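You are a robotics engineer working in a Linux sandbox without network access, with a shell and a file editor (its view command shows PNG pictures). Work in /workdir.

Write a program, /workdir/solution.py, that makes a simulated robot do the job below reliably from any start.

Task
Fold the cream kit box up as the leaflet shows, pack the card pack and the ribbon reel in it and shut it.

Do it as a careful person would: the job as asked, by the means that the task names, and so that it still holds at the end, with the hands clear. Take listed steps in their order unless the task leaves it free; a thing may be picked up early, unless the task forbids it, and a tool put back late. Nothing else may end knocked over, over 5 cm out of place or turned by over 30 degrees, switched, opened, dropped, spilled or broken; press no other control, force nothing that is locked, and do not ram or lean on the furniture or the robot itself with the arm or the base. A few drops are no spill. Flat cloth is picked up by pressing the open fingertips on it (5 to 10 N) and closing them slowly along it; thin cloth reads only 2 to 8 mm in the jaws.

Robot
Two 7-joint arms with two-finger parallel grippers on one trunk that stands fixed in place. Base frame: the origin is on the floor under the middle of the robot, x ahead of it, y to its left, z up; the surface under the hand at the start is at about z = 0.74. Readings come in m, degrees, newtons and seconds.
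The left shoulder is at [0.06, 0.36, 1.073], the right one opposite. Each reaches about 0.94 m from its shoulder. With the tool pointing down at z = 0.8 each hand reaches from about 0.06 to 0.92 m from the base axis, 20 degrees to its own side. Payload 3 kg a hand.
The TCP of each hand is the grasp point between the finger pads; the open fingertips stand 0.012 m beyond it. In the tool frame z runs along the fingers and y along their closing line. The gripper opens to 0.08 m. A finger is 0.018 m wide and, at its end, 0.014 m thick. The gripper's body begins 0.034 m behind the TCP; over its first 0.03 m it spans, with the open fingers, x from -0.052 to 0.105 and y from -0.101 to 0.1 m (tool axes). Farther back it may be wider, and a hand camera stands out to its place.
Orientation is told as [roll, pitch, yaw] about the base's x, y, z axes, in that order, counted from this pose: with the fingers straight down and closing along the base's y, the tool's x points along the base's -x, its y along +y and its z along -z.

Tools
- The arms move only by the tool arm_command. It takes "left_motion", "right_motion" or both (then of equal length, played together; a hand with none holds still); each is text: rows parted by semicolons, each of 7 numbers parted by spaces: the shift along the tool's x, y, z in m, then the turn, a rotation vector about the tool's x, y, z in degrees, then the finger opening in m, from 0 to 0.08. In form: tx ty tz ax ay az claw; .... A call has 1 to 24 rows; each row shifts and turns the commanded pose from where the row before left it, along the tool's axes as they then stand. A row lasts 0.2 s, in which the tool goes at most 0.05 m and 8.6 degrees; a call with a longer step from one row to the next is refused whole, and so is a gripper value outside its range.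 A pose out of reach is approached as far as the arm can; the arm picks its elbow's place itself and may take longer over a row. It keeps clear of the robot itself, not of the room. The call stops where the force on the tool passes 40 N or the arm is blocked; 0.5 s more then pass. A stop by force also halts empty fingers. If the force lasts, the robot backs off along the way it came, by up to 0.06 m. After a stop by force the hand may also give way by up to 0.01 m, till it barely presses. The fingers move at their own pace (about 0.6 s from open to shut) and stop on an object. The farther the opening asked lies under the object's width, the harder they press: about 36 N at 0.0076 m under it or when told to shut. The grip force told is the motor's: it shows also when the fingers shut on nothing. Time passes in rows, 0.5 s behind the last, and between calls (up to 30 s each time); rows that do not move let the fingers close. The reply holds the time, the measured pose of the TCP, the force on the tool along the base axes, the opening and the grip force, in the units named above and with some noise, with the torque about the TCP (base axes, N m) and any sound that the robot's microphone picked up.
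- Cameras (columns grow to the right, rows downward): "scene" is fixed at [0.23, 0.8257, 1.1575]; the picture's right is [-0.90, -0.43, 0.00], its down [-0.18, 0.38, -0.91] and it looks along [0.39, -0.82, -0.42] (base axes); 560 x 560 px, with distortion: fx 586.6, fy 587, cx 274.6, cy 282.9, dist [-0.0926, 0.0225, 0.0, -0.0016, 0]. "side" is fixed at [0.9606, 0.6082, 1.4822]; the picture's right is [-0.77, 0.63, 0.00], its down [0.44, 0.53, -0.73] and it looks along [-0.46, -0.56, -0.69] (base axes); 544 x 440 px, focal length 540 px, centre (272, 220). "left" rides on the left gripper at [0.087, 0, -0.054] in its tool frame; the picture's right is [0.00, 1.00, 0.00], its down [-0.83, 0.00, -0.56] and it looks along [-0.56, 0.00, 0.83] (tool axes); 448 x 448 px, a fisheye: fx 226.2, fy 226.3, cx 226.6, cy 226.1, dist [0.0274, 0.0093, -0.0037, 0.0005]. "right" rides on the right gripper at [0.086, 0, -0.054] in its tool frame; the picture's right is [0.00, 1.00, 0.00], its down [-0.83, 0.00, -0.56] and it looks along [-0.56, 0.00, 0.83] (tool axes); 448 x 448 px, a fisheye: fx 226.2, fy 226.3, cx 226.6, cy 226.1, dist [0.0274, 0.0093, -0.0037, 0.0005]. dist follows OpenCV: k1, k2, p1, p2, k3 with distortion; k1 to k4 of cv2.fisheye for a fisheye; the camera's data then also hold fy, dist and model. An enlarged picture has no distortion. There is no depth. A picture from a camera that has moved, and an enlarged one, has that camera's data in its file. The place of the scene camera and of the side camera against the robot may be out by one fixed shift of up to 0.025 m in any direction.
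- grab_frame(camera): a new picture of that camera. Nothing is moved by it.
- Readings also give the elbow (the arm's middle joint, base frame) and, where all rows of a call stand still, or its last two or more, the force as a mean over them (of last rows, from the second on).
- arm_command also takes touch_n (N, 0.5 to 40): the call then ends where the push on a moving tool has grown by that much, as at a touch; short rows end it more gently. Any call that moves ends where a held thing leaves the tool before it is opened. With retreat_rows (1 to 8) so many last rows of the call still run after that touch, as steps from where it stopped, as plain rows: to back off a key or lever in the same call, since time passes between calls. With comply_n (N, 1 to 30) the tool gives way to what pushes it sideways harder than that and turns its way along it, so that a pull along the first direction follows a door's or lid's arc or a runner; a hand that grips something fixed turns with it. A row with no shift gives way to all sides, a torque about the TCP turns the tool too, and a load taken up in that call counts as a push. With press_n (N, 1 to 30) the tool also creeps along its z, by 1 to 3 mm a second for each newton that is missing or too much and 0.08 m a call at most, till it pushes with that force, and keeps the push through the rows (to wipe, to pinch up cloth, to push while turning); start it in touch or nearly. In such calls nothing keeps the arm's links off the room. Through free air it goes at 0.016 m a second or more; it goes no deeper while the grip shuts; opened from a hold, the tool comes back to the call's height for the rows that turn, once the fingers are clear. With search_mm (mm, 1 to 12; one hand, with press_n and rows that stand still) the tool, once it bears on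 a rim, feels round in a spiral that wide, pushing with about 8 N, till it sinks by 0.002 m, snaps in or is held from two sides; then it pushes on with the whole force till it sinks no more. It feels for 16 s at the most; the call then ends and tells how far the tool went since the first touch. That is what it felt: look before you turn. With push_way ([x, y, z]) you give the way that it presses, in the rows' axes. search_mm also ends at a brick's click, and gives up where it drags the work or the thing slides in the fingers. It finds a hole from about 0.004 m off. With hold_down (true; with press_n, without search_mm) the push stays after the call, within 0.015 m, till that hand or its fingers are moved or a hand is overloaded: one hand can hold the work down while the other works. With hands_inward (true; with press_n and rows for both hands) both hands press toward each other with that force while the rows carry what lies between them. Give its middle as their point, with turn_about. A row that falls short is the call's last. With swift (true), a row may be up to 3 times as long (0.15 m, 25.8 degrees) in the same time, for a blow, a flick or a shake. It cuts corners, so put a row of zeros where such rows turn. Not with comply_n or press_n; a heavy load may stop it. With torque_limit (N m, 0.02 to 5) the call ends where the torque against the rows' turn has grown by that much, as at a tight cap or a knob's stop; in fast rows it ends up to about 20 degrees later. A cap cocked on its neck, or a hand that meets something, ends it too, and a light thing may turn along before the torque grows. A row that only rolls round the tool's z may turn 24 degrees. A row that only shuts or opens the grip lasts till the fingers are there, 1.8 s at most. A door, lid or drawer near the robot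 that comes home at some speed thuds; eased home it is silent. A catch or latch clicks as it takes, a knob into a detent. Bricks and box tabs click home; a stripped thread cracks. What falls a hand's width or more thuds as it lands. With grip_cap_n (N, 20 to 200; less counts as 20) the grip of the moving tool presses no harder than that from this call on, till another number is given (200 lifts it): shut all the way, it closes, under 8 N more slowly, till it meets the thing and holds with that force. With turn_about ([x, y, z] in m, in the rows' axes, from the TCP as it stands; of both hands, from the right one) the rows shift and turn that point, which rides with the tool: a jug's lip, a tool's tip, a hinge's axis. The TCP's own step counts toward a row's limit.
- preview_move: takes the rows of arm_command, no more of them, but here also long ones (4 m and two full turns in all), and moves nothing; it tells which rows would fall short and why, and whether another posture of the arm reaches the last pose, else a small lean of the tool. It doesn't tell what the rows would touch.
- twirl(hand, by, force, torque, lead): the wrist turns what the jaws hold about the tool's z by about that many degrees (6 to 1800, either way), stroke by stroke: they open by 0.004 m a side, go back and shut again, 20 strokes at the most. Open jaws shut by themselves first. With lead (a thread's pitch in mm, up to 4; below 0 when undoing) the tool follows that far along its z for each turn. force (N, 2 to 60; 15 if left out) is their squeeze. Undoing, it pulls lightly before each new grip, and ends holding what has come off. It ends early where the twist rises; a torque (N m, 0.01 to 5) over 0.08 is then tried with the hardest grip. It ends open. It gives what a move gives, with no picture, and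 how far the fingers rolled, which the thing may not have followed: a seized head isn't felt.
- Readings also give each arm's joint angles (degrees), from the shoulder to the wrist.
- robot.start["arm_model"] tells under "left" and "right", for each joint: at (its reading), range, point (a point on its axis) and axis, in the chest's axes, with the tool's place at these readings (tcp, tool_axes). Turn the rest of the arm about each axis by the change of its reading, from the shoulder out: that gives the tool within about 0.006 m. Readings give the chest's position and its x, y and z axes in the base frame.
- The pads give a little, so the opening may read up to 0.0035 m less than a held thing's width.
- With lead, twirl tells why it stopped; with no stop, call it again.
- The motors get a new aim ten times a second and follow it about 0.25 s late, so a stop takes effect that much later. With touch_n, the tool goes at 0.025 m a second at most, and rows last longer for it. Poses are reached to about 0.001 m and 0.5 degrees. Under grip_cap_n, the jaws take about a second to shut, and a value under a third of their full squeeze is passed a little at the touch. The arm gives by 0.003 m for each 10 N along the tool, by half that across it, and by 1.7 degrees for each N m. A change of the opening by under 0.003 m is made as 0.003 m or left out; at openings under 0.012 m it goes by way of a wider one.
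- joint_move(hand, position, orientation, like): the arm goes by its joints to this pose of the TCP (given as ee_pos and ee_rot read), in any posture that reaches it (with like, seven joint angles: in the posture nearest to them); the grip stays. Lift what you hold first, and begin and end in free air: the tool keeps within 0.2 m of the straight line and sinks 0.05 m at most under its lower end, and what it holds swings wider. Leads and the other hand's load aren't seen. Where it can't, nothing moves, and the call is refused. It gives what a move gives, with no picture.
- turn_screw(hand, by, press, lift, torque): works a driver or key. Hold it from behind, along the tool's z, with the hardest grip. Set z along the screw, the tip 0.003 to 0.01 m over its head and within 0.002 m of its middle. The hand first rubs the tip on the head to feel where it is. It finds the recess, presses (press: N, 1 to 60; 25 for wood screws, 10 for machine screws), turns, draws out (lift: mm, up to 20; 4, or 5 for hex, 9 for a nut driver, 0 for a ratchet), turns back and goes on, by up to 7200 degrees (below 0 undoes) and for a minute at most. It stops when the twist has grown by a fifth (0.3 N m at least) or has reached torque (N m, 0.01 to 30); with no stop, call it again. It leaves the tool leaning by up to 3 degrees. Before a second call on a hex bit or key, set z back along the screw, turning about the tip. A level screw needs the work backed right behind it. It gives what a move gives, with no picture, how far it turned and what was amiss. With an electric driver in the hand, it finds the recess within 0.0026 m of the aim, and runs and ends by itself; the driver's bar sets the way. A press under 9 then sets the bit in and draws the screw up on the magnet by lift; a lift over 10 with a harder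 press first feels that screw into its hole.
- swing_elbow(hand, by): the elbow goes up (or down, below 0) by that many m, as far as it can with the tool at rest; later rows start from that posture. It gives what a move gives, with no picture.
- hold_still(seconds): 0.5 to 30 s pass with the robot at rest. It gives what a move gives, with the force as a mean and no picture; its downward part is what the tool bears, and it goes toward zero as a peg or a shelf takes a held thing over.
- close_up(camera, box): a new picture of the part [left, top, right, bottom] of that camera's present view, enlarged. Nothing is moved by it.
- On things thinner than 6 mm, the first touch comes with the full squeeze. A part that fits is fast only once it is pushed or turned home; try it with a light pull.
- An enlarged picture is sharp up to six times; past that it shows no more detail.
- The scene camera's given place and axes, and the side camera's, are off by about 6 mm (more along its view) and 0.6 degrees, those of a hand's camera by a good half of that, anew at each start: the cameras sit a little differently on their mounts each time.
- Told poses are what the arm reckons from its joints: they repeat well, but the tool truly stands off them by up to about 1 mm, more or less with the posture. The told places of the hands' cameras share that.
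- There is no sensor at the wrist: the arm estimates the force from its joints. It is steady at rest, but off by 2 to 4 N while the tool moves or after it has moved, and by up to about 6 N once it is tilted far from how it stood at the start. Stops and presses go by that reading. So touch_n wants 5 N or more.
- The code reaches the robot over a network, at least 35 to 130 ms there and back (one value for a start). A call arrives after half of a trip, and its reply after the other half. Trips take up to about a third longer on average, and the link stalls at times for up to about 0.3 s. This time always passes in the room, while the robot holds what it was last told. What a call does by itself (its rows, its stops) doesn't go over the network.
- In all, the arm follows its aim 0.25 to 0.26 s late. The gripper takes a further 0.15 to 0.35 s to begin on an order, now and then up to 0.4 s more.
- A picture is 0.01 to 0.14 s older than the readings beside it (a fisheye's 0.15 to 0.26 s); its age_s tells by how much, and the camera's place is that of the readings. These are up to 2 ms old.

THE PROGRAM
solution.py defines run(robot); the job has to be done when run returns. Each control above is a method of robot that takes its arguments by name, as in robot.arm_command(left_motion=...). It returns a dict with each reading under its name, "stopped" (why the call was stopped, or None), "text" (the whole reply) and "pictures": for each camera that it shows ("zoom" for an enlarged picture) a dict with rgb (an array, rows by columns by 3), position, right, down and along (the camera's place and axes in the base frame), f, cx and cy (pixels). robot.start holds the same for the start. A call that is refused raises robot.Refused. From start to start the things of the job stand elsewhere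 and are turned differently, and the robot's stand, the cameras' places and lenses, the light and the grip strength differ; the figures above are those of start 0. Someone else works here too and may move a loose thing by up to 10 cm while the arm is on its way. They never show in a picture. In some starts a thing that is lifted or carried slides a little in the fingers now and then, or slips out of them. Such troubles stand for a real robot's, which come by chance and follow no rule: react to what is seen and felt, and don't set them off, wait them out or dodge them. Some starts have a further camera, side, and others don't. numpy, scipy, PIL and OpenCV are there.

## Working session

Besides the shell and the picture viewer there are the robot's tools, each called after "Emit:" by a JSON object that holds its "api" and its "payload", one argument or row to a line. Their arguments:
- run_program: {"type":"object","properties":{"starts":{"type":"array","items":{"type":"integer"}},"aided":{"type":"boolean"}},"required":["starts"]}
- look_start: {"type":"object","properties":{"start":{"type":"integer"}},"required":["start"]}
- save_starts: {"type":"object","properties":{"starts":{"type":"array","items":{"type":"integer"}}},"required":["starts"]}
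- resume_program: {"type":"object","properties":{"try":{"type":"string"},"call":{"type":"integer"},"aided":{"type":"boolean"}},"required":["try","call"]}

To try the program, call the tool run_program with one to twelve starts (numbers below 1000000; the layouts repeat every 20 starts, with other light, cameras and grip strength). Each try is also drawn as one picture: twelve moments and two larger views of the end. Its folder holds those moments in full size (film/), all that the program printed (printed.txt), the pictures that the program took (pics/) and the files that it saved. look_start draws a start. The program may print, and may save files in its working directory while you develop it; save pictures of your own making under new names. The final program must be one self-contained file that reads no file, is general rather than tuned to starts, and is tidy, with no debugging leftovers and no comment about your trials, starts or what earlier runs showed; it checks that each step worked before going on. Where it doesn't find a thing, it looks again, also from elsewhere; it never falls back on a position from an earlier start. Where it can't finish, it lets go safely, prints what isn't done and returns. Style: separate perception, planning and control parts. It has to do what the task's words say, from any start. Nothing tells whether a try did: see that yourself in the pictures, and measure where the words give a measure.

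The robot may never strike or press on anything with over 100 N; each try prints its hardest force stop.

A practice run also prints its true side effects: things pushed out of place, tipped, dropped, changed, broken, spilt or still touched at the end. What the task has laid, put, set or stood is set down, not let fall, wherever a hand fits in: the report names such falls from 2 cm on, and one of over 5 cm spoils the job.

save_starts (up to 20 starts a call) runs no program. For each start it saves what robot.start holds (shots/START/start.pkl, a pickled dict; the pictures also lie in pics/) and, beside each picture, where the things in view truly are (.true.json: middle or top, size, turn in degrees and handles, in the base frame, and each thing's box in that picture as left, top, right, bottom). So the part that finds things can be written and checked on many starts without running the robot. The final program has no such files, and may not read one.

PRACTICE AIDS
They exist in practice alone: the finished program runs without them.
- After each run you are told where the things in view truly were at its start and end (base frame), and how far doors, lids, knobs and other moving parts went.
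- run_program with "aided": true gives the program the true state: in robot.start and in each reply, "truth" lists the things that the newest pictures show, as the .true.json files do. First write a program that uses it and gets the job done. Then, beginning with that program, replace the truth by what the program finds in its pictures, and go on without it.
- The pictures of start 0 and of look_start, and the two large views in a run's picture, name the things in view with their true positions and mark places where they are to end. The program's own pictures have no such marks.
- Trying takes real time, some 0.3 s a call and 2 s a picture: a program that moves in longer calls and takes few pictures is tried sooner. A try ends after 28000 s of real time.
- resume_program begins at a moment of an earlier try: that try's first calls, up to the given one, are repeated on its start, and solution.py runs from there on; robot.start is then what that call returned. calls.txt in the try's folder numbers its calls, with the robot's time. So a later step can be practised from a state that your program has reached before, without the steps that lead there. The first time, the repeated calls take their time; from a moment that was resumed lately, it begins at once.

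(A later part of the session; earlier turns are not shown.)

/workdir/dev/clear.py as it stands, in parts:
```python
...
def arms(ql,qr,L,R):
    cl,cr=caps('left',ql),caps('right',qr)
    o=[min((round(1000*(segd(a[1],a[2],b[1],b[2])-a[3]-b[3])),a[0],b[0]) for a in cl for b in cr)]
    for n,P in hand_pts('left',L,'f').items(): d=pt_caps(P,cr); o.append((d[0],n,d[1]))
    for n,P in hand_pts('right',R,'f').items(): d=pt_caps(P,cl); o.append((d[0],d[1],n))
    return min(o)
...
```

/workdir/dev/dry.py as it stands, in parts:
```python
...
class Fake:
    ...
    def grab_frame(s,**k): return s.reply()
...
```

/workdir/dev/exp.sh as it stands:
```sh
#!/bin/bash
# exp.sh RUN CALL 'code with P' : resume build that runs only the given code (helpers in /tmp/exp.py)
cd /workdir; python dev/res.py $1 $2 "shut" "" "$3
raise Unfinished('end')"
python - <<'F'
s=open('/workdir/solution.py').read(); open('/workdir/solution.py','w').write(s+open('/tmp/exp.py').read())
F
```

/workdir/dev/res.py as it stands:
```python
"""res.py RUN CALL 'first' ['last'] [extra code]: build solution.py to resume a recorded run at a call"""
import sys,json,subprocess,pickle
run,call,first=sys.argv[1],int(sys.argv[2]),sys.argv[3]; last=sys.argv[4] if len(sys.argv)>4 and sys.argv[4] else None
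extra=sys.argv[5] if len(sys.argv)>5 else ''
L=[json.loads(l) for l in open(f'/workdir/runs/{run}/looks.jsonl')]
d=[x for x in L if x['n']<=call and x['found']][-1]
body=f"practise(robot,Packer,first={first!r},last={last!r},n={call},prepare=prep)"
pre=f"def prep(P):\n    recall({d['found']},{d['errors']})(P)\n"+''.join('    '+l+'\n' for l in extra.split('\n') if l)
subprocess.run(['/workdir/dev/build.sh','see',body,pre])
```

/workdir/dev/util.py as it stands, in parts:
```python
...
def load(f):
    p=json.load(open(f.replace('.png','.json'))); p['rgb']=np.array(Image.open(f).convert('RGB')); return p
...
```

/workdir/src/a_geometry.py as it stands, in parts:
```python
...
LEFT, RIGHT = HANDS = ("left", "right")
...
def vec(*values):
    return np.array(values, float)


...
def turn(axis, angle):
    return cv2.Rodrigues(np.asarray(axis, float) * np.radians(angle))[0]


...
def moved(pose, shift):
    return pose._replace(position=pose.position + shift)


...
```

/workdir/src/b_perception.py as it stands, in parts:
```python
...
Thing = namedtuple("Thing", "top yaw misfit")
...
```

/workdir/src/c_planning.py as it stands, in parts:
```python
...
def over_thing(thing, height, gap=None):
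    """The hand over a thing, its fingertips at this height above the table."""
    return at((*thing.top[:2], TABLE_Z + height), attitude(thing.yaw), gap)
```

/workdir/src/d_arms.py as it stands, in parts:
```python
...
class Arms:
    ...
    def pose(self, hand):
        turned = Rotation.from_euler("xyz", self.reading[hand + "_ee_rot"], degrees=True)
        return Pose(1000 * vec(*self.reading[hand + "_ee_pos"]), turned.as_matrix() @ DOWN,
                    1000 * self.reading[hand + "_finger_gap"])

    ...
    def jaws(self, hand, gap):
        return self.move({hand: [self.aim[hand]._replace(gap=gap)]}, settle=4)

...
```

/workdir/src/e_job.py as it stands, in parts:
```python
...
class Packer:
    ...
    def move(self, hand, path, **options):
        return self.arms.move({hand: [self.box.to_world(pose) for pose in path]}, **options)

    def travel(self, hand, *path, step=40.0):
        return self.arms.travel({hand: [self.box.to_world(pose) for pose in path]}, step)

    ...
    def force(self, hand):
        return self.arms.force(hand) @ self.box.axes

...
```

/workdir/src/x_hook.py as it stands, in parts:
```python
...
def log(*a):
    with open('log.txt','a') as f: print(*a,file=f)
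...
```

View /tmp/v.png

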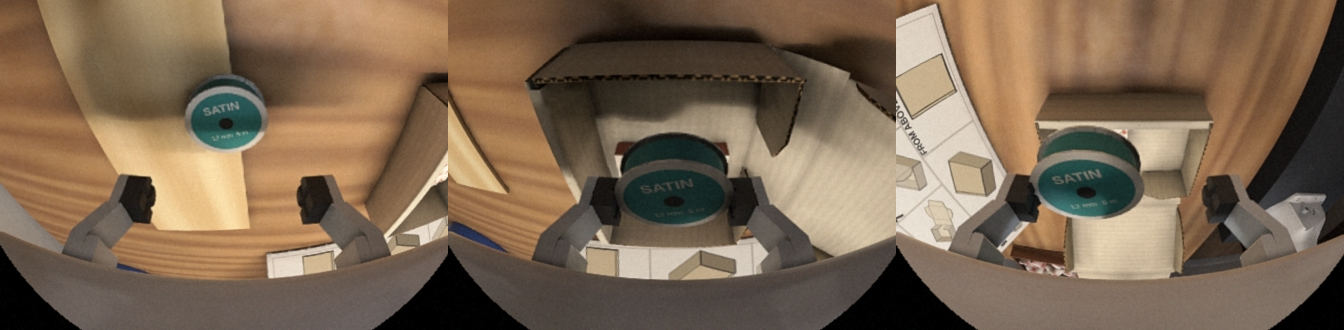

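```bash
cd /workdir && for r in 064_start6 064_start0 068_start11 068_start13 068_start17 068_start4 068_start3; do python - $r <<'E'
import pickle,sys
C=[c for c in pickle.load(open(f'/workdir/runs/{sys.argv[1]}/rec.pkl','rb')) if c[1]=='arm_command']
o=[]
for i,c in enumerate(C):
    if c[0]>380 and 'right_motion' in c[2] and c[2]['right_motion'].endswith(('0.060000','0.063000')) and not C[i-1][2].get('right_motion','').endswith(('0.060000','0.063000')):
        r=C[i-1][3]; o.append(f"#{c[0]} z{r['right_ee_pos'][2]*1000:.1f} g{r['right_finger_gap']*1000:.1f} f{r['right_gripper_force']:.0f} {(r['stopped'] or '')[:75]}")
print(sys.argv[1],' | '.join(o))
E
done
cat > /tmp/exp.py <<'E'
def where(P,tag):
    REC.grab_frame(camera='right'); t=REC.T['ribbon reel']; h=P.arms.pose(RIGHT)
    log(tag,'reel',vec(*t['centre'])*1000,'tilt',t['tilt'],'in tool',(vec(*t['centre'])*1000-h.position)@h.axes,'gap',round(h.gap,1),'F',P.arms.force(RIGHT),'z',round(h.position[2],1))
def up(P,v,**k): P.arms.move({RIGHT:[moved(P.arms.aim[RIGHT],vec(*v))]},settle=2,**k)
E
dev/exp.sh 068_start3 485 "where(P,'seat'); P.arms.aim[RIGHT]=P.arms.aim[RIGHT]._replace(gap=43.0)
P.arms.jaws(RIGHT,60); where(P,'open'); REC.close_up(camera='right',box=[110,270,340,400])
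up(P,(0,0,12),step=3); where(P,'up12'); REC.close_up(camera='right',box=[120,280,200,360]); REC.close_up(camera='right',box=[255,280,335,360])
up(P,(0,0,-12),step=3); where(P,'down')
up(P,(0,0,-4),step=2); where(P,'down4')
up(P,(0,0,16),step=3); where(P,'up12')"
```

```text
064_start6 #409 z762.2 g53.2 f31 stopped in row 18 (right hand): the force on the tool changed by as much as | #429 z762.8 g50.2 f31 stopped in row 18 (right hand): the force on the tool changed by as much as
064_start0 #496 z761.7 g53.0 f35  | #519 z763.3 g50.2 f36 stopped in row 18 (right hand): the force on the tool changed by as much as
068_start11 #415 z761.9 g53.0 f40 stopped in row 4 (right hand): the force on the tool changed by as much as  | #440 z762.6 g50.2 f40 stopped in row 4 (right hand): the force on the tool changed by as much as 
068_start13 #424 z762.5 g52.8 f41 stopped in row 4 (right hand): the force on the tool changed by as much as  | #446 z763.0 g50.2 f41 stopped in row 4 (right hand): the force on the tool changed by as much as 
068_start17 #463 z762.0 g53.5 f24 stopped in row 4 (right hand): the force on the tool changed by as much as  | #482 z762.9 g50.5 f24 stopped in row 4 (right hand): the force on the tool changed by as much as 
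068_start4 #438 z762.1 g53.6 f25 stopped in row 4 (right hand): the force on the tool changed by as much as  | #460 z763.0 g50.2 f26 stopped in row 4 (right hand): the force on the tool changed by as much as 
068_start3 #451 z761.6 g53.0 f32 stopped in row 4 (right hand): the force on the tool changed by as much as  | #486 z764.9 g48.6 f24 stopped in row 4 (right hand): the force on the tool changed by as much as 
```

Emit:
{"api": "resume_program", "payload": {
  "try": "068_start3",
  "call": 485,
  "aided": true
}}

```text
start 3: the program ran to its end; ended at 990 s after 17 calls; force stops 1, the hardest at 40 N; side effects: kitbox ribbon is still touched; picture: runs/069_start3/film.png
truly, at the start (base frame, m): cream kit box middle [0.403, 0.16, 0.741], turned -19.0 degrees; card pack middle [0.512, -0.161, 0.756], turned 100.0 degrees; cream kit box inside top [0.404, 0.161, 0.743], turned -19.0 degrees; ribbon reel middle [0.383, -0.176, 0.756], turned 97.0 degrees; goods board middle [0.443, -0.169, 0.744], turned 97.0 degrees; cream kit box right back ear middle [0.541, 0.21, 0.741], turned to 0.0 degrees (shut 90.0, open 0.0); cream kit box right lid wing middle [0.56, 0.3, 0.741], turned to 0.0 degrees (shut 90.0, open 0.0); leaflet middle [0.76, 0.166, 0.873], turned -82.0 degrees; cream kit box back wall middle [0.434, 0.248, 0.741], turned to -0.0 degrees (shut 90.0, open 0.0); cream kit box right side middle [0.51, 0.122, 0.741], turned to -0.0 degrees (shut 90.0, open 0.0); cream kit box lid middle [0.463, 0.331, 0.741], turned to -0.0 degrees (shut 90.0, open 0.0); cream kit box right front ear middle [0.48, 0.035, 0.741], turned to -0.0 degrees (shut 90.0, open 0.0); cream kit box lid flap middle [0.491, 0.41, 0.741], turned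 to 0.0 degrees (shut 90.0, open 0.0); cream kit box inner wall middle [0.353, 0.016, 0.741], turned to -0.0 degrees (shut 90.0, open 0.0); cream kit box left back ear middle [0.327, 0.284, 0.741], turned to 0.0 degrees (shut 90.0, open 0.0); cream kit box left lid wing middle [0.368, 0.367, 0.741], turned to 0.0 degrees (shut 90.0, open 0.0)
truly, at the end (base frame, m): cream kit box middle [0.467, 0.117, 0.741], turned 5.0 degrees; card pack middle [0.49, 0.12, 0.751], turned -175.0 degrees; cream kit box inside top [0.467, 0.119, 0.743], turned 5.0 degrees; ribbon reel middle [0.425, 0.109, 0.762], turned 110.0 degrees; cream kit box left side middle [0.381, 0.109, 0.768], turned to 88.6 degrees (shut 90.0, open 0.0); cream kit box left back ear middle [0.404, 0.177, 0.769], turned to 86.1 degrees (shut 90.0, open 0.0); cream kit box left front ear middle [0.415, 0.049, 0.769], turned to 89.6 degrees (shut 90.0, open 0.0); cream kit box inner wall middle [0.473, 0.057, 0.77], turned to 100.1 degrees (shut 90.0, open 0.0); cream kit box wall top middle [0.473, 0.054, 0.795], turned to 79.0 degrees (shut 90.0, open 0.0); cream kit box front wall middle [0.473, 0.05, 0.768], turned to 89.6 degrees (shut 90.0, open 0.0); cream kit box lid flap middle [0.448, 0.33, 0.874], turned to -0.1 degrees (shut 90.0, open 0.0); cream kit box back wall middle [0.46, 0.203, 0.759], turned to 42.0 degrees (shut 90.0, open 0.0); cream kit box right back ear middle [0.519, 0.187, 0.769], turned to 85.5 degrees (shut 90.0, open 0.0); cream kit box right front ear middle [0.531, 0.059, 0.769], turned to 89.6 degrees (shut 90.0, open 0.0); cream kit box right side middle [0.554, 0.125, 0.768], turned to 88.7 degrees (shut 90.0, open 0.0); cream kit box left lid wing middle [0.373, 0.25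, 0.835], turned to 88.3 degrees (shut 90.0, open 0.0)
truly, parts that move: cream kit box right back ear turns from 90 (shut) to 0 (open) degrees: 0 at the start, -12.6 to 144.4 on the way, 85.5 at the end; cream kit box right lid wing turns from 90 (shut) to 0 (open) degrees: 0 at the start, 0 to 149.2 on the way, 88.8 at the end; cream kit box back wall turns from 90 (shut) to 0 (open) degrees: -0 at the start, -3.4 to 90 on the way, 42 at the end; cream kit box right side turns from 90 (shut) to 0 (open) degrees: -0 at the start, -0 to 142.2 on the way, 88.7 at the end; cream kit box lid turns from 90 (shut) to 0 (open) degrees: -0 at the start, -1.4 to 7.4 on the way, -0 at the end; cream kit box right front ear turns from 90 (shut) to 0 (open) degrees: -0 at the start, -12.4 to 144.4 on the way, 89.6 at the end; cream kit box lid flap turns from 90 (shut) to 0 (open) degrees: 0 at the start, -17.7 to 102.5 on the way, -0.1 at the end; cream kit box inner wall turns from 90 (shut) to 0 (open) degrees: -0 at the start, -0 to 124.8 on the way, 100.1 at the end
```

```bash
cd /workdir && head -8 runs/069_start3/log.txt; ls runs/069_start3/pics | grep -i zoom.*png
```

```text
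seat reel [424. 115. 752.] tilt 2 in tool [ 2.2 -0.4 12.6] gap 48.6 F [ 1.4 -0.8  1.5] z 764.6
open reel [425. 110. 751.] tilt 1 in tool [ 1.7 -5.6 13.7] gap 59.5 F [ 1.2 -0.5  1.2] z 764.7
up12 reel [425. 109. 762.] tilt 2 in tool [ 2.1 -6.4 14.5] gap 59.5 F [ 1.8 -2.4 -0.8] z 776.5
down reel [425. 109. 751.] tilt 1 in tool [ 2.3 -6.4 13.8] gap 59.5 F [ 1.  -0.6  1. ] z 764.8
down4 reel [426. 110. 751.] tilt 0 in tool [ 1.6 -5.9 13.6] gap 59.8 F [-0.4 -2.7  8.6] z 764.5
up12 reel [425. 109. 762.] tilt 2 in tool [ 2.  -6.4 14.5] gap 59.5 F [ 0.8 -0.9  0.3] z 776.5
FAIL #501 Unfinished('end') ['prep:1754'] 
   (467.2,117.0,5.1) FW=90 WT=79 IW=100 BW=42 ns=89 nfe=90 nbe=86 nw=88 fs=89 ffe=90 fbe=86 
548_zoom.png
551_zoom.png
552_zoom.png
```

```bash
cd /workdir && python - <<'E'
from PIL import Image
im=Image.new('RGB',(1200,400))
for k,f in enumerate(('548','551','552')):
    a=Image.open(f'/workdir/runs/069_start3/pics/{f}_zoom.png'); a.thumbnail((400,400)); im.paste(a,(400*k,0))
im.save('/tmp/v.png')
E
```

```text
(no output)
```

View /tmp/v.png

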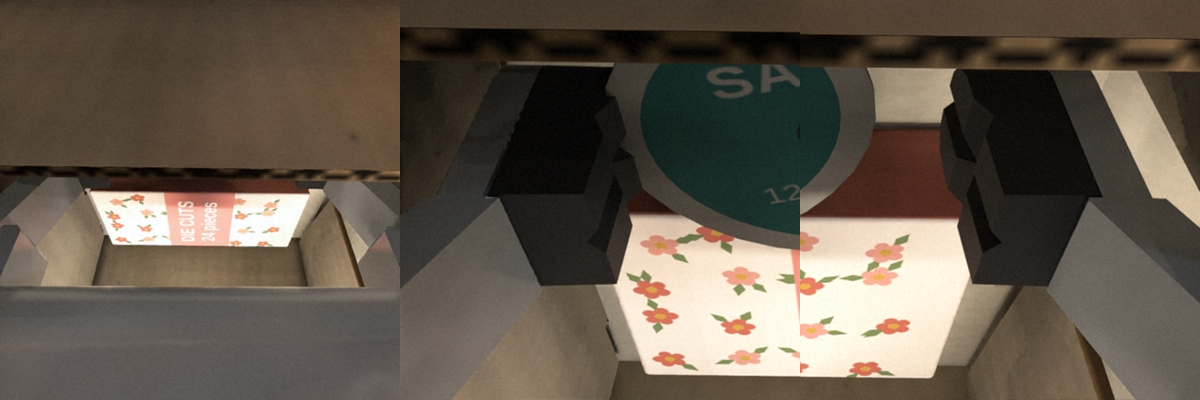

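```bash
cd /workdir && cat >> /tmp/exp.py <<'E'
def trial(P,h,gap=43):
    t=REC.T['ribbon reel']; th=Thing(vec(*t['centre'])*1000,0.0,0)
    P.arms.travel({RIGHT:[over_thing(th,8+h,66.0)]},step=5,settle=2); z=P.arms.pose(RIGHT).position[2]-760
    P.arms.jaws(RIGHT,gap); g=P.arms.pose(RIGHT).gap; f=REC.last['right_gripper_force']
    P.arms.jaws(RIGHT,66); REC.grab_frame(camera='right'); t=REC.T['ribbon reel']
    off=(vec(*t['centre'])*1000-P.arms.pose(RIGHT).position)[1]
    log(f'h{h} z{z:.1f} ask{gap} gap{g:.1f} f{f:.0f} off{off:.1f} tilt{t["tilt"]}'); return abs(off)>4
def free(P):
    P.arms.move({RIGHT:[moved(P.arms.aim[RIGHT],-5*Z)]},step=2,settle=2); where(P,'pressed')
    P.arms.jaws(RIGHT,80); where(P,'wide')
    up(P,(0,0,12),step=3); where(P,'up')
E
dev/exp.sh 068_start3 462 "where(P,'hover')
for h in (1,2,3,4,5,6,7,8,8.5,9,9.5,10,11,12,13):
    if trial(P,h): free(P)"
```

```text
(no output)
```

Emit:
{"api": "resume_program", "payload": {
  "try": "068_start3",
  "call": 462,
  "aided": true
}}

```text
start 3: the program ran to its end; ended at 1019 s after 64 calls; force stops 1, the hardest at 40 N; side effects: none; picture: runs/070_start3/film.png
truly, at the start (base frame, m): cream kit box middle [0.403, 0.16, 0.741], turned -19.0 degrees; card pack middle [0.512, -0.161, 0.756], turned 100.0 degrees; cream kit box inside top [0.404, 0.161, 0.743], turned -19.0 degrees; ribbon reel middle [0.383, -0.176, 0.756], turned 97.0 degrees; goods board middle [0.443, -0.169, 0.744], turned 97.0 degrees; cream kit box right back ear middle [0.541, 0.21, 0.741], turned to 0.0 degrees (shut 90.0, open 0.0); cream kit box right lid wing middle [0.56, 0.3, 0.741], turned to 0.0 degrees (shut 90.0, open 0.0); leaflet middle [0.76, 0.166, 0.873], turned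 -82.0 degrees; cream kit box back wall middle [0.434, 0.248, 0.741], turned to -0.0 degrees (shut 90.0, open 0.0); cream kit box right side middle [0.51, 0.122, 0.741], turned to -0.0 degrees (shut 90.0, open 0.0); cream kit box lid middle [0.463, 0.331, 0.741], turned to -0.0 degrees (shut 90.0, open 0.0); cream kit box right front ear middle [0.48, 0.035, 0.741], turned to -0.0 degrees (shut 90.0, open 0.0); cream kit box lid flap middle [0.491, 0.41, 0.741], turned to 0.0 degrees (shut 90.0, open 0.0); cream kit box inner wall middle [0.353, 0.016, 0.741], turned to -0.0 degrees (shut 90.0, open 0.0); cream kit box left back ear middle [0.327, 0.284, 0.741], turned to 0.0 degrees (shut 90.0, open 0.0); cream kit box left lid wing middle [0.368, 0.367, 0.741], turned to 0.0 degrees (shut 90.0, open 0.0)
truly, at the end (base frame, m): cream kit box middle [0.467, 0.117, 0.741], turned 5.0 degrees; card pack middle [0.49, 0.12, 0.751], turned -175.0 degrees; cream kit box inside top [0.467, 0.119, 0.743], turned 5.0 degrees; ribbon reel middle [0.384, -0.177, 0.756], turned 99.0 degrees; goods board middle [0.443, -0.169, 0.744], turned 97.0 degrees; cream kit box lid flap middle [0.448, 0.33, 0.874], turned to -0.1 degrees (shut 90.0, open 0.0); cream kit box lid middle [0.454, 0.268, 0.818], turned to -0.0 degrees (shut 90.0, open 0.0); cream kit box right lid wing middle [0.537, 0.265, 0.835], turned to 88.8 degrees (shut 90.0, open 0.0); cream kit box left lid wing middle [0.373, 0.25, 0.835], turned to 88.3 degrees (shut 90.0, open 0.0); cream kit box left front ear middle [0.415, 0.049, 0.769], turned to 89.6 degrees (shut 90.0, open 0.0); cream kit box front wall middle [0.473, 0.05, 0.768], turned to 89.6 degrees (shut 90.0, open 0.0); cream kit box back wall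 middle [0.46, 0.203, 0.759], turned to 42.0 degrees (shut 90.0, open 0.0); cream kit box wall top middle [0.473, 0.054, 0.795], turned to 79.0 degrees (shut 90.0, open 0.0); cream kit box inner wall middle [0.473, 0.057, 0.77], turned to 100.1 degrees (shut 90.0, open 0.0); cream kit box right back ear middle [0.519, 0.187, 0.769], turned to 85.5 degrees (shut 90.0, open 0.0); cream kit box left back ear middle [0.404, 0.177, 0.769], turned to 86.2 degrees (shut 90.0, open 0.0)
truly, parts that move: cream kit box right back ear turns from 90 (shut) to 0 (open) degrees: 0 at the start, -12.6 to 144.4 on the way, 85.5 at the end; cream kit box right lid wing turns from 90 (shut) to 0 (open) degrees: 0 at the start, 0 to 149.2 on the way, 88.8 at the end; cream kit box back wall turns from 90 (shut) to 0 (open) degrees: -0 at the start, -3.4 to 90 on the way, 42 at the end; cream kit box right side turns from 90 (shut) to 0 (open) degrees: -0 at the start, -0 to 142.2 on the way, 88.7 at the end; cream kit box lid turns from 90 (shut) to 0 (open) degrees: -0 at the start, -1.4 to 7.4 on the way, -0 at the end; cream kit box right front ear turns from 90 (shut) to 0 (open) degrees: -0 at the start, -12.4 to 144.4 on the way, 89.6 at the end; cream kit box lid flap turns from 90 (shut) to 0 (open) degrees: 0 at the start, -17.7 to 102.5 on the way, -0.1 at the end; cream kit box inner wall turns from 90 (shut) to 0 (open) degrees: -0 at the start, -0 to 124.8 on the way, 100.1 at the end
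```

```bash
cd /workdir && head -40 runs/070_start3/log.txt | cut -c1-130
```

```text
hover reel [ 383. -176.  756.] tilt 0 in tool [ 2.   1.  66.1] gap 70.0 F [ 0.3 -1.5 -1.1] z 822.1
h1 z0.5 ask43 gap50.7 f40 off-0.2 tilt0
h2 z2.5 ask43 gap50.3 f32 off0.3 tilt0
h3 z2.5 ask43 gap50.3 f32 off-0.6 tilt0
h4 z4.2 ask43 gap50.3 f32 off0.3 tilt0
h5 z5.6 ask43 gap50.3 f32 off0.0 tilt0
h6 z5.5 ask43 gap50.3 f32 off0.0 tilt0
h7 z7.4 ask43 gap50.3 f32 off0.3 tilt0
h8 z7.4 ask43 gap50.3 f32 off-0.3 tilt0
h8.5 z8.5 ask43 gap50.3 f31 off0.0 tilt0
h9 z9.2 ask43 gap50.3 f32 off-0.4 tilt0
h9.5 z9.7 ask43 gap50.3 f32 off-0.6 tilt0
h10 z9.7 ask43 gap50.3 f32 off0.4 tilt0
h11 z11.4 ask43 gap50.3 f32 off-0.2 tilt0
h12 z11.9 ask43 gap50.3 f32 off-0.2 tilt0
h13 z13.1 ask43 gap50.3 f32 off-0.3 tilt0
FAIL #525 Unfinished('end') ['prep:1751'] 
   (467.1,116.8,5.0) FW=90 WT=79 IW=100 BW=42 nfe=90 nbe=86 nw=88 fbe=86 fw=89 
   [4.1, -17.9, -2.0, 155.8, -1.0, 42.2, -61.9] [33.9, 16.0, -2.6, 158.7, 7.4, 5.3, 24.1] [-2.1, -0.9, -0.2] [0.3, -1.2, -0.9]
```

```bash
cd /workdir && cat >> /tmp/exp.py <<'E'
def spin(P,v,**k):
    a=P.arms.aim[RIGHT]; P.arms.move({RIGHT:[a._replace(axes=a.axes@turn(vec(*v),1))]},settle=2,**k)
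E
dev/exp.sh 068_start3 479 "where(P,'before'); P.arms.jaws(RIGHT,43); where(P,'shut')
P.arms.travel({RIGHT:[moved(P.arms.aim[RIGHT],20*Z)]},step=10); where(P,'lifted')
P.arms.travel({RIGHT:[moved(P.arms.aim[RIGHT],-35*Y)]},step=10)
P.arms.move({RIGHT:[moved(P.arms.aim[RIGHT],-24*Z)]},step=2.5,touch_n=6); P.arms.resync(RIGHT); where(P,'set')
P.arms.jaws(RIGHT,0); where(P,'hard')
P.arms.jaws(RIGHT,60); where(P,'open')
up(P,(0,0,-5),step=2); where(P,'pressed')
P.arms.jaws(RIGHT,80); where(P,'wide')
up(P,(10,0,0),step=2); where(P,'x10')
up(P,(0,0,12),step=3); where(P,'up')"
```

```text
(no output)
```

Emit:
{"api": "resume_program", "payload": {
  "try": "068_start3",
  "call": 479,
  "aided": true
}}

```text
start 3: the program ran to its end; ended at 988 s after 23 calls; force stops 0; side effects: kitbox ribbon was dropped, not set down; ribbon reel was let fall 17 cm into its place; picture: runs/071_start3/film.png
truly, at the start (base frame, m): cream kit box middle [0.403, 0.16, 0.741], turned -19.0 degrees; card pack middle [0.512, -0.161, 0.756], turned 100.0 degrees; cream kit box inside top [0.404, 0.161, 0.743], turned -19.0 degrees; ribbon reel middle [0.383, -0.176, 0.756], turned 97.0 degrees; goods board middle [0.443, -0.169, 0.744], turned 97.0 degrees; cream kit box right back ear middle [0.541, 0.21, 0.741], turned to 0.0 degrees (shut 90.0, open 0.0); cream kit box right lid wing middle [0.56, 0.3, 0.741], turned to 0.0 degrees (shut 90.0, open 0.0); leaflet middle [0.76, 0.166, 0.873], turned -82.0 degrees; cream kit box back wall middle [0.434, 0.248, 0.741], turned to -0.0 degrees (shut 90.0, open 0.0); cream kit box right side middle [0.51, 0.122, 0.741], turned to -0.0 degrees (shut 90.0, open 0.0); cream kit box lid middle [0.463, 0.331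, 0.741], turned to -0.0 degrees (shut 90.0, open 0.0); cream kit box right front ear middle [0.48, 0.035, 0.741], turned to -0.0 degrees (shut 90.0, open 0.0); cream kit box lid flap middle [0.491, 0.41, 0.741], turned to 0.0 degrees (shut 90.0, open 0.0); cream kit box inner wall middle [0.353, 0.016, 0.741], turned to -0.0 degrees (shut 90.0, open 0.0); cream kit box left back ear middle [0.327, 0.284, 0.741], turned to 0.0 degrees (shut 90.0, open 0.0); cream kit box left lid wing middle [0.368, 0.367, 0.741], turned to 0.0 degrees (shut 90.0, open 0.0)
truly, at the end (base frame, m): cream kit box middle [0.472, 0.133, 0.741], turned 8.0 degrees; card pack middle [0.495, 0.136, 0.751], turned -172.0 degrees; cream kit box inside top [0.472, 0.135, 0.743], turned 8.0 degrees; ribbon reel middle [0.449, 0.164, 0.761], turned 114.0 degrees; cream kit box left front ear middle [0.424, 0.062, 0.769], turned to 89.6 degrees (shut 90.0, open 0.0); cream kit box wall top middle [0.481, 0.07, 0.795], turned to 79.1 degrees (shut 90.0, open 0.0); cream kit box lid flap middle [0.441, 0.349, 0.87], turned to -0.1 degrees (shut 90.0, open 0.0); cream kit box front wall middle [0.482, 0.067, 0.768], turned to 89.6 degrees (shut 90.0, open 0.0); cream kit box inner wall middle [0.481, 0.074, 0.77], turned to 100.0 degrees (shut 90.0, open 0.0); cream kit box left side middle [0.386, 0.121, 0.768], turned to 88.7 degrees (shut 90.0, open 0.0); cream kit box right front ear middle [0.538, 0.079, 0.769], turned to 89.6 degrees (shut 90.0, open 0.0); cream kit box lid middle [0.45, 0.286, 0.816], turned to -0.2 degrees (shut 90.0, open 0.0); cream kit box right lid wing middle [0.533, 0.287, 0.833], turned to 88.8 degrees (shut 90.0, open 0.0); cream kit box left lid wing middle [0.37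, 0.264, 0.833], turned to 88.2 degrees (shut 90.0, open 0.0); cream kit box left back ear middle [0.406, 0.19, 0.769], turned to 85.8 degrees (shut 90.0, open 0.0); cream kit box right side middle [0.558, 0.146, 0.768], turned to 88.7 degrees (shut 90.0, open 0.0)
truly, parts that move: cream kit box right back ear turns from 90 (shut) to 0 (open) degrees: 0 at the start, 0 to 85.5 on the way, 85.4 at the end; cream kit box right lid wing turns from 90 (shut) to 0 (open) degrees: 0 at the start, 0 to 88.8 on the way, 88.8 at the end; cream kit box back wall turns from 90 (shut) to 0 (open) degrees: -0 at the start, -0 to 42 on the way, 41.3 at the end; cream kit box right side turns from 90 (shut) to 0 (open) degrees: -0 at the start, -0 to 88.7 on the way, 88.7 at the end; cream kit box lid turns from 90 (shut) to 0 (open) degrees: -0 at the start, -0.2 to -0 on the way, -0.2 at the end; cream kit box right front ear turns from 90 (shut) to 0 (open) degrees: -0 at the start, -0 to 89.6 on the way, 89.6 at the end; cream kit box lid flap turns from 90 (shut) to 0 (open) degrees: 0 at the start, -0.1 to 0 on the way, -0.1 at the end; cream kit box inner wall turns from 90 (shut) to 0 (open) degrees: -0 at the start, -0 to 100.4 on the way, 100 at the end
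```

```bash
cd /workdir && head -11 runs/071_start3/log.txt | cut -c1-130
```

```text
before reel [452. 154. 764.] tilt 33 in tool [-46.9  99.8  26.3] gap 70.0 F [ 0.7 -2.  -0.3] z 789.9
shut reel [452. 154. 764.] tilt 33 in tool [-46.8  99.8  26.3] gap 42.8 F [ 0.5 -2.1 -0.4] z 789.9
lifted reel [452. 154. 764.] tilt 33 in tool [-46.5 100.1  47.1] gap 42.8 F [ 0.7 -1.4 -1.3] z 810.7
set reel [452. 154. 764.] tilt 33 in tool [-47.  134.8  45.8] gap 42.8 F [ 1.8 -1.3  2.2] z 809.0
hard reel [441. 136. 763.] tilt 29 in tool [-35.8 116.1  46.7] gap 0.0 F [0.6 0.3 3.1] z 809.1
open reel [441. 161. 762.] tilt 26 in tool [-35.7 141.7  47.6] gap 59.8 F [-0.1  0.7  3.3] z 808.6
pressed reel [441. 161. 762.] tilt 26 in tool [-35.8 141.   47.5] gap 59.8 F [ 0.3 -1.4  9.5] z 807.3
wide reel [442. 164. 762.] tilt 26 in tool [-37.1 144.   49.5] gap 79.9 F [ 0.3 -1.   2. ] z 808.3
x10 reel [449. 165. 761.] tilt 26 in tool [-36.5 142.7  50.4] gap 79.9 F [-3.3 -0.1 11.3] z 808.2
up reel [449. 164. 761.] tilt 26 in tool [-34.9 144.6  55.1] gap 79.9 F [ 1.2 -0.5 -0.7] z 815.5
FAIL #501 Unfinished('end') ['prep:1758'] 
```

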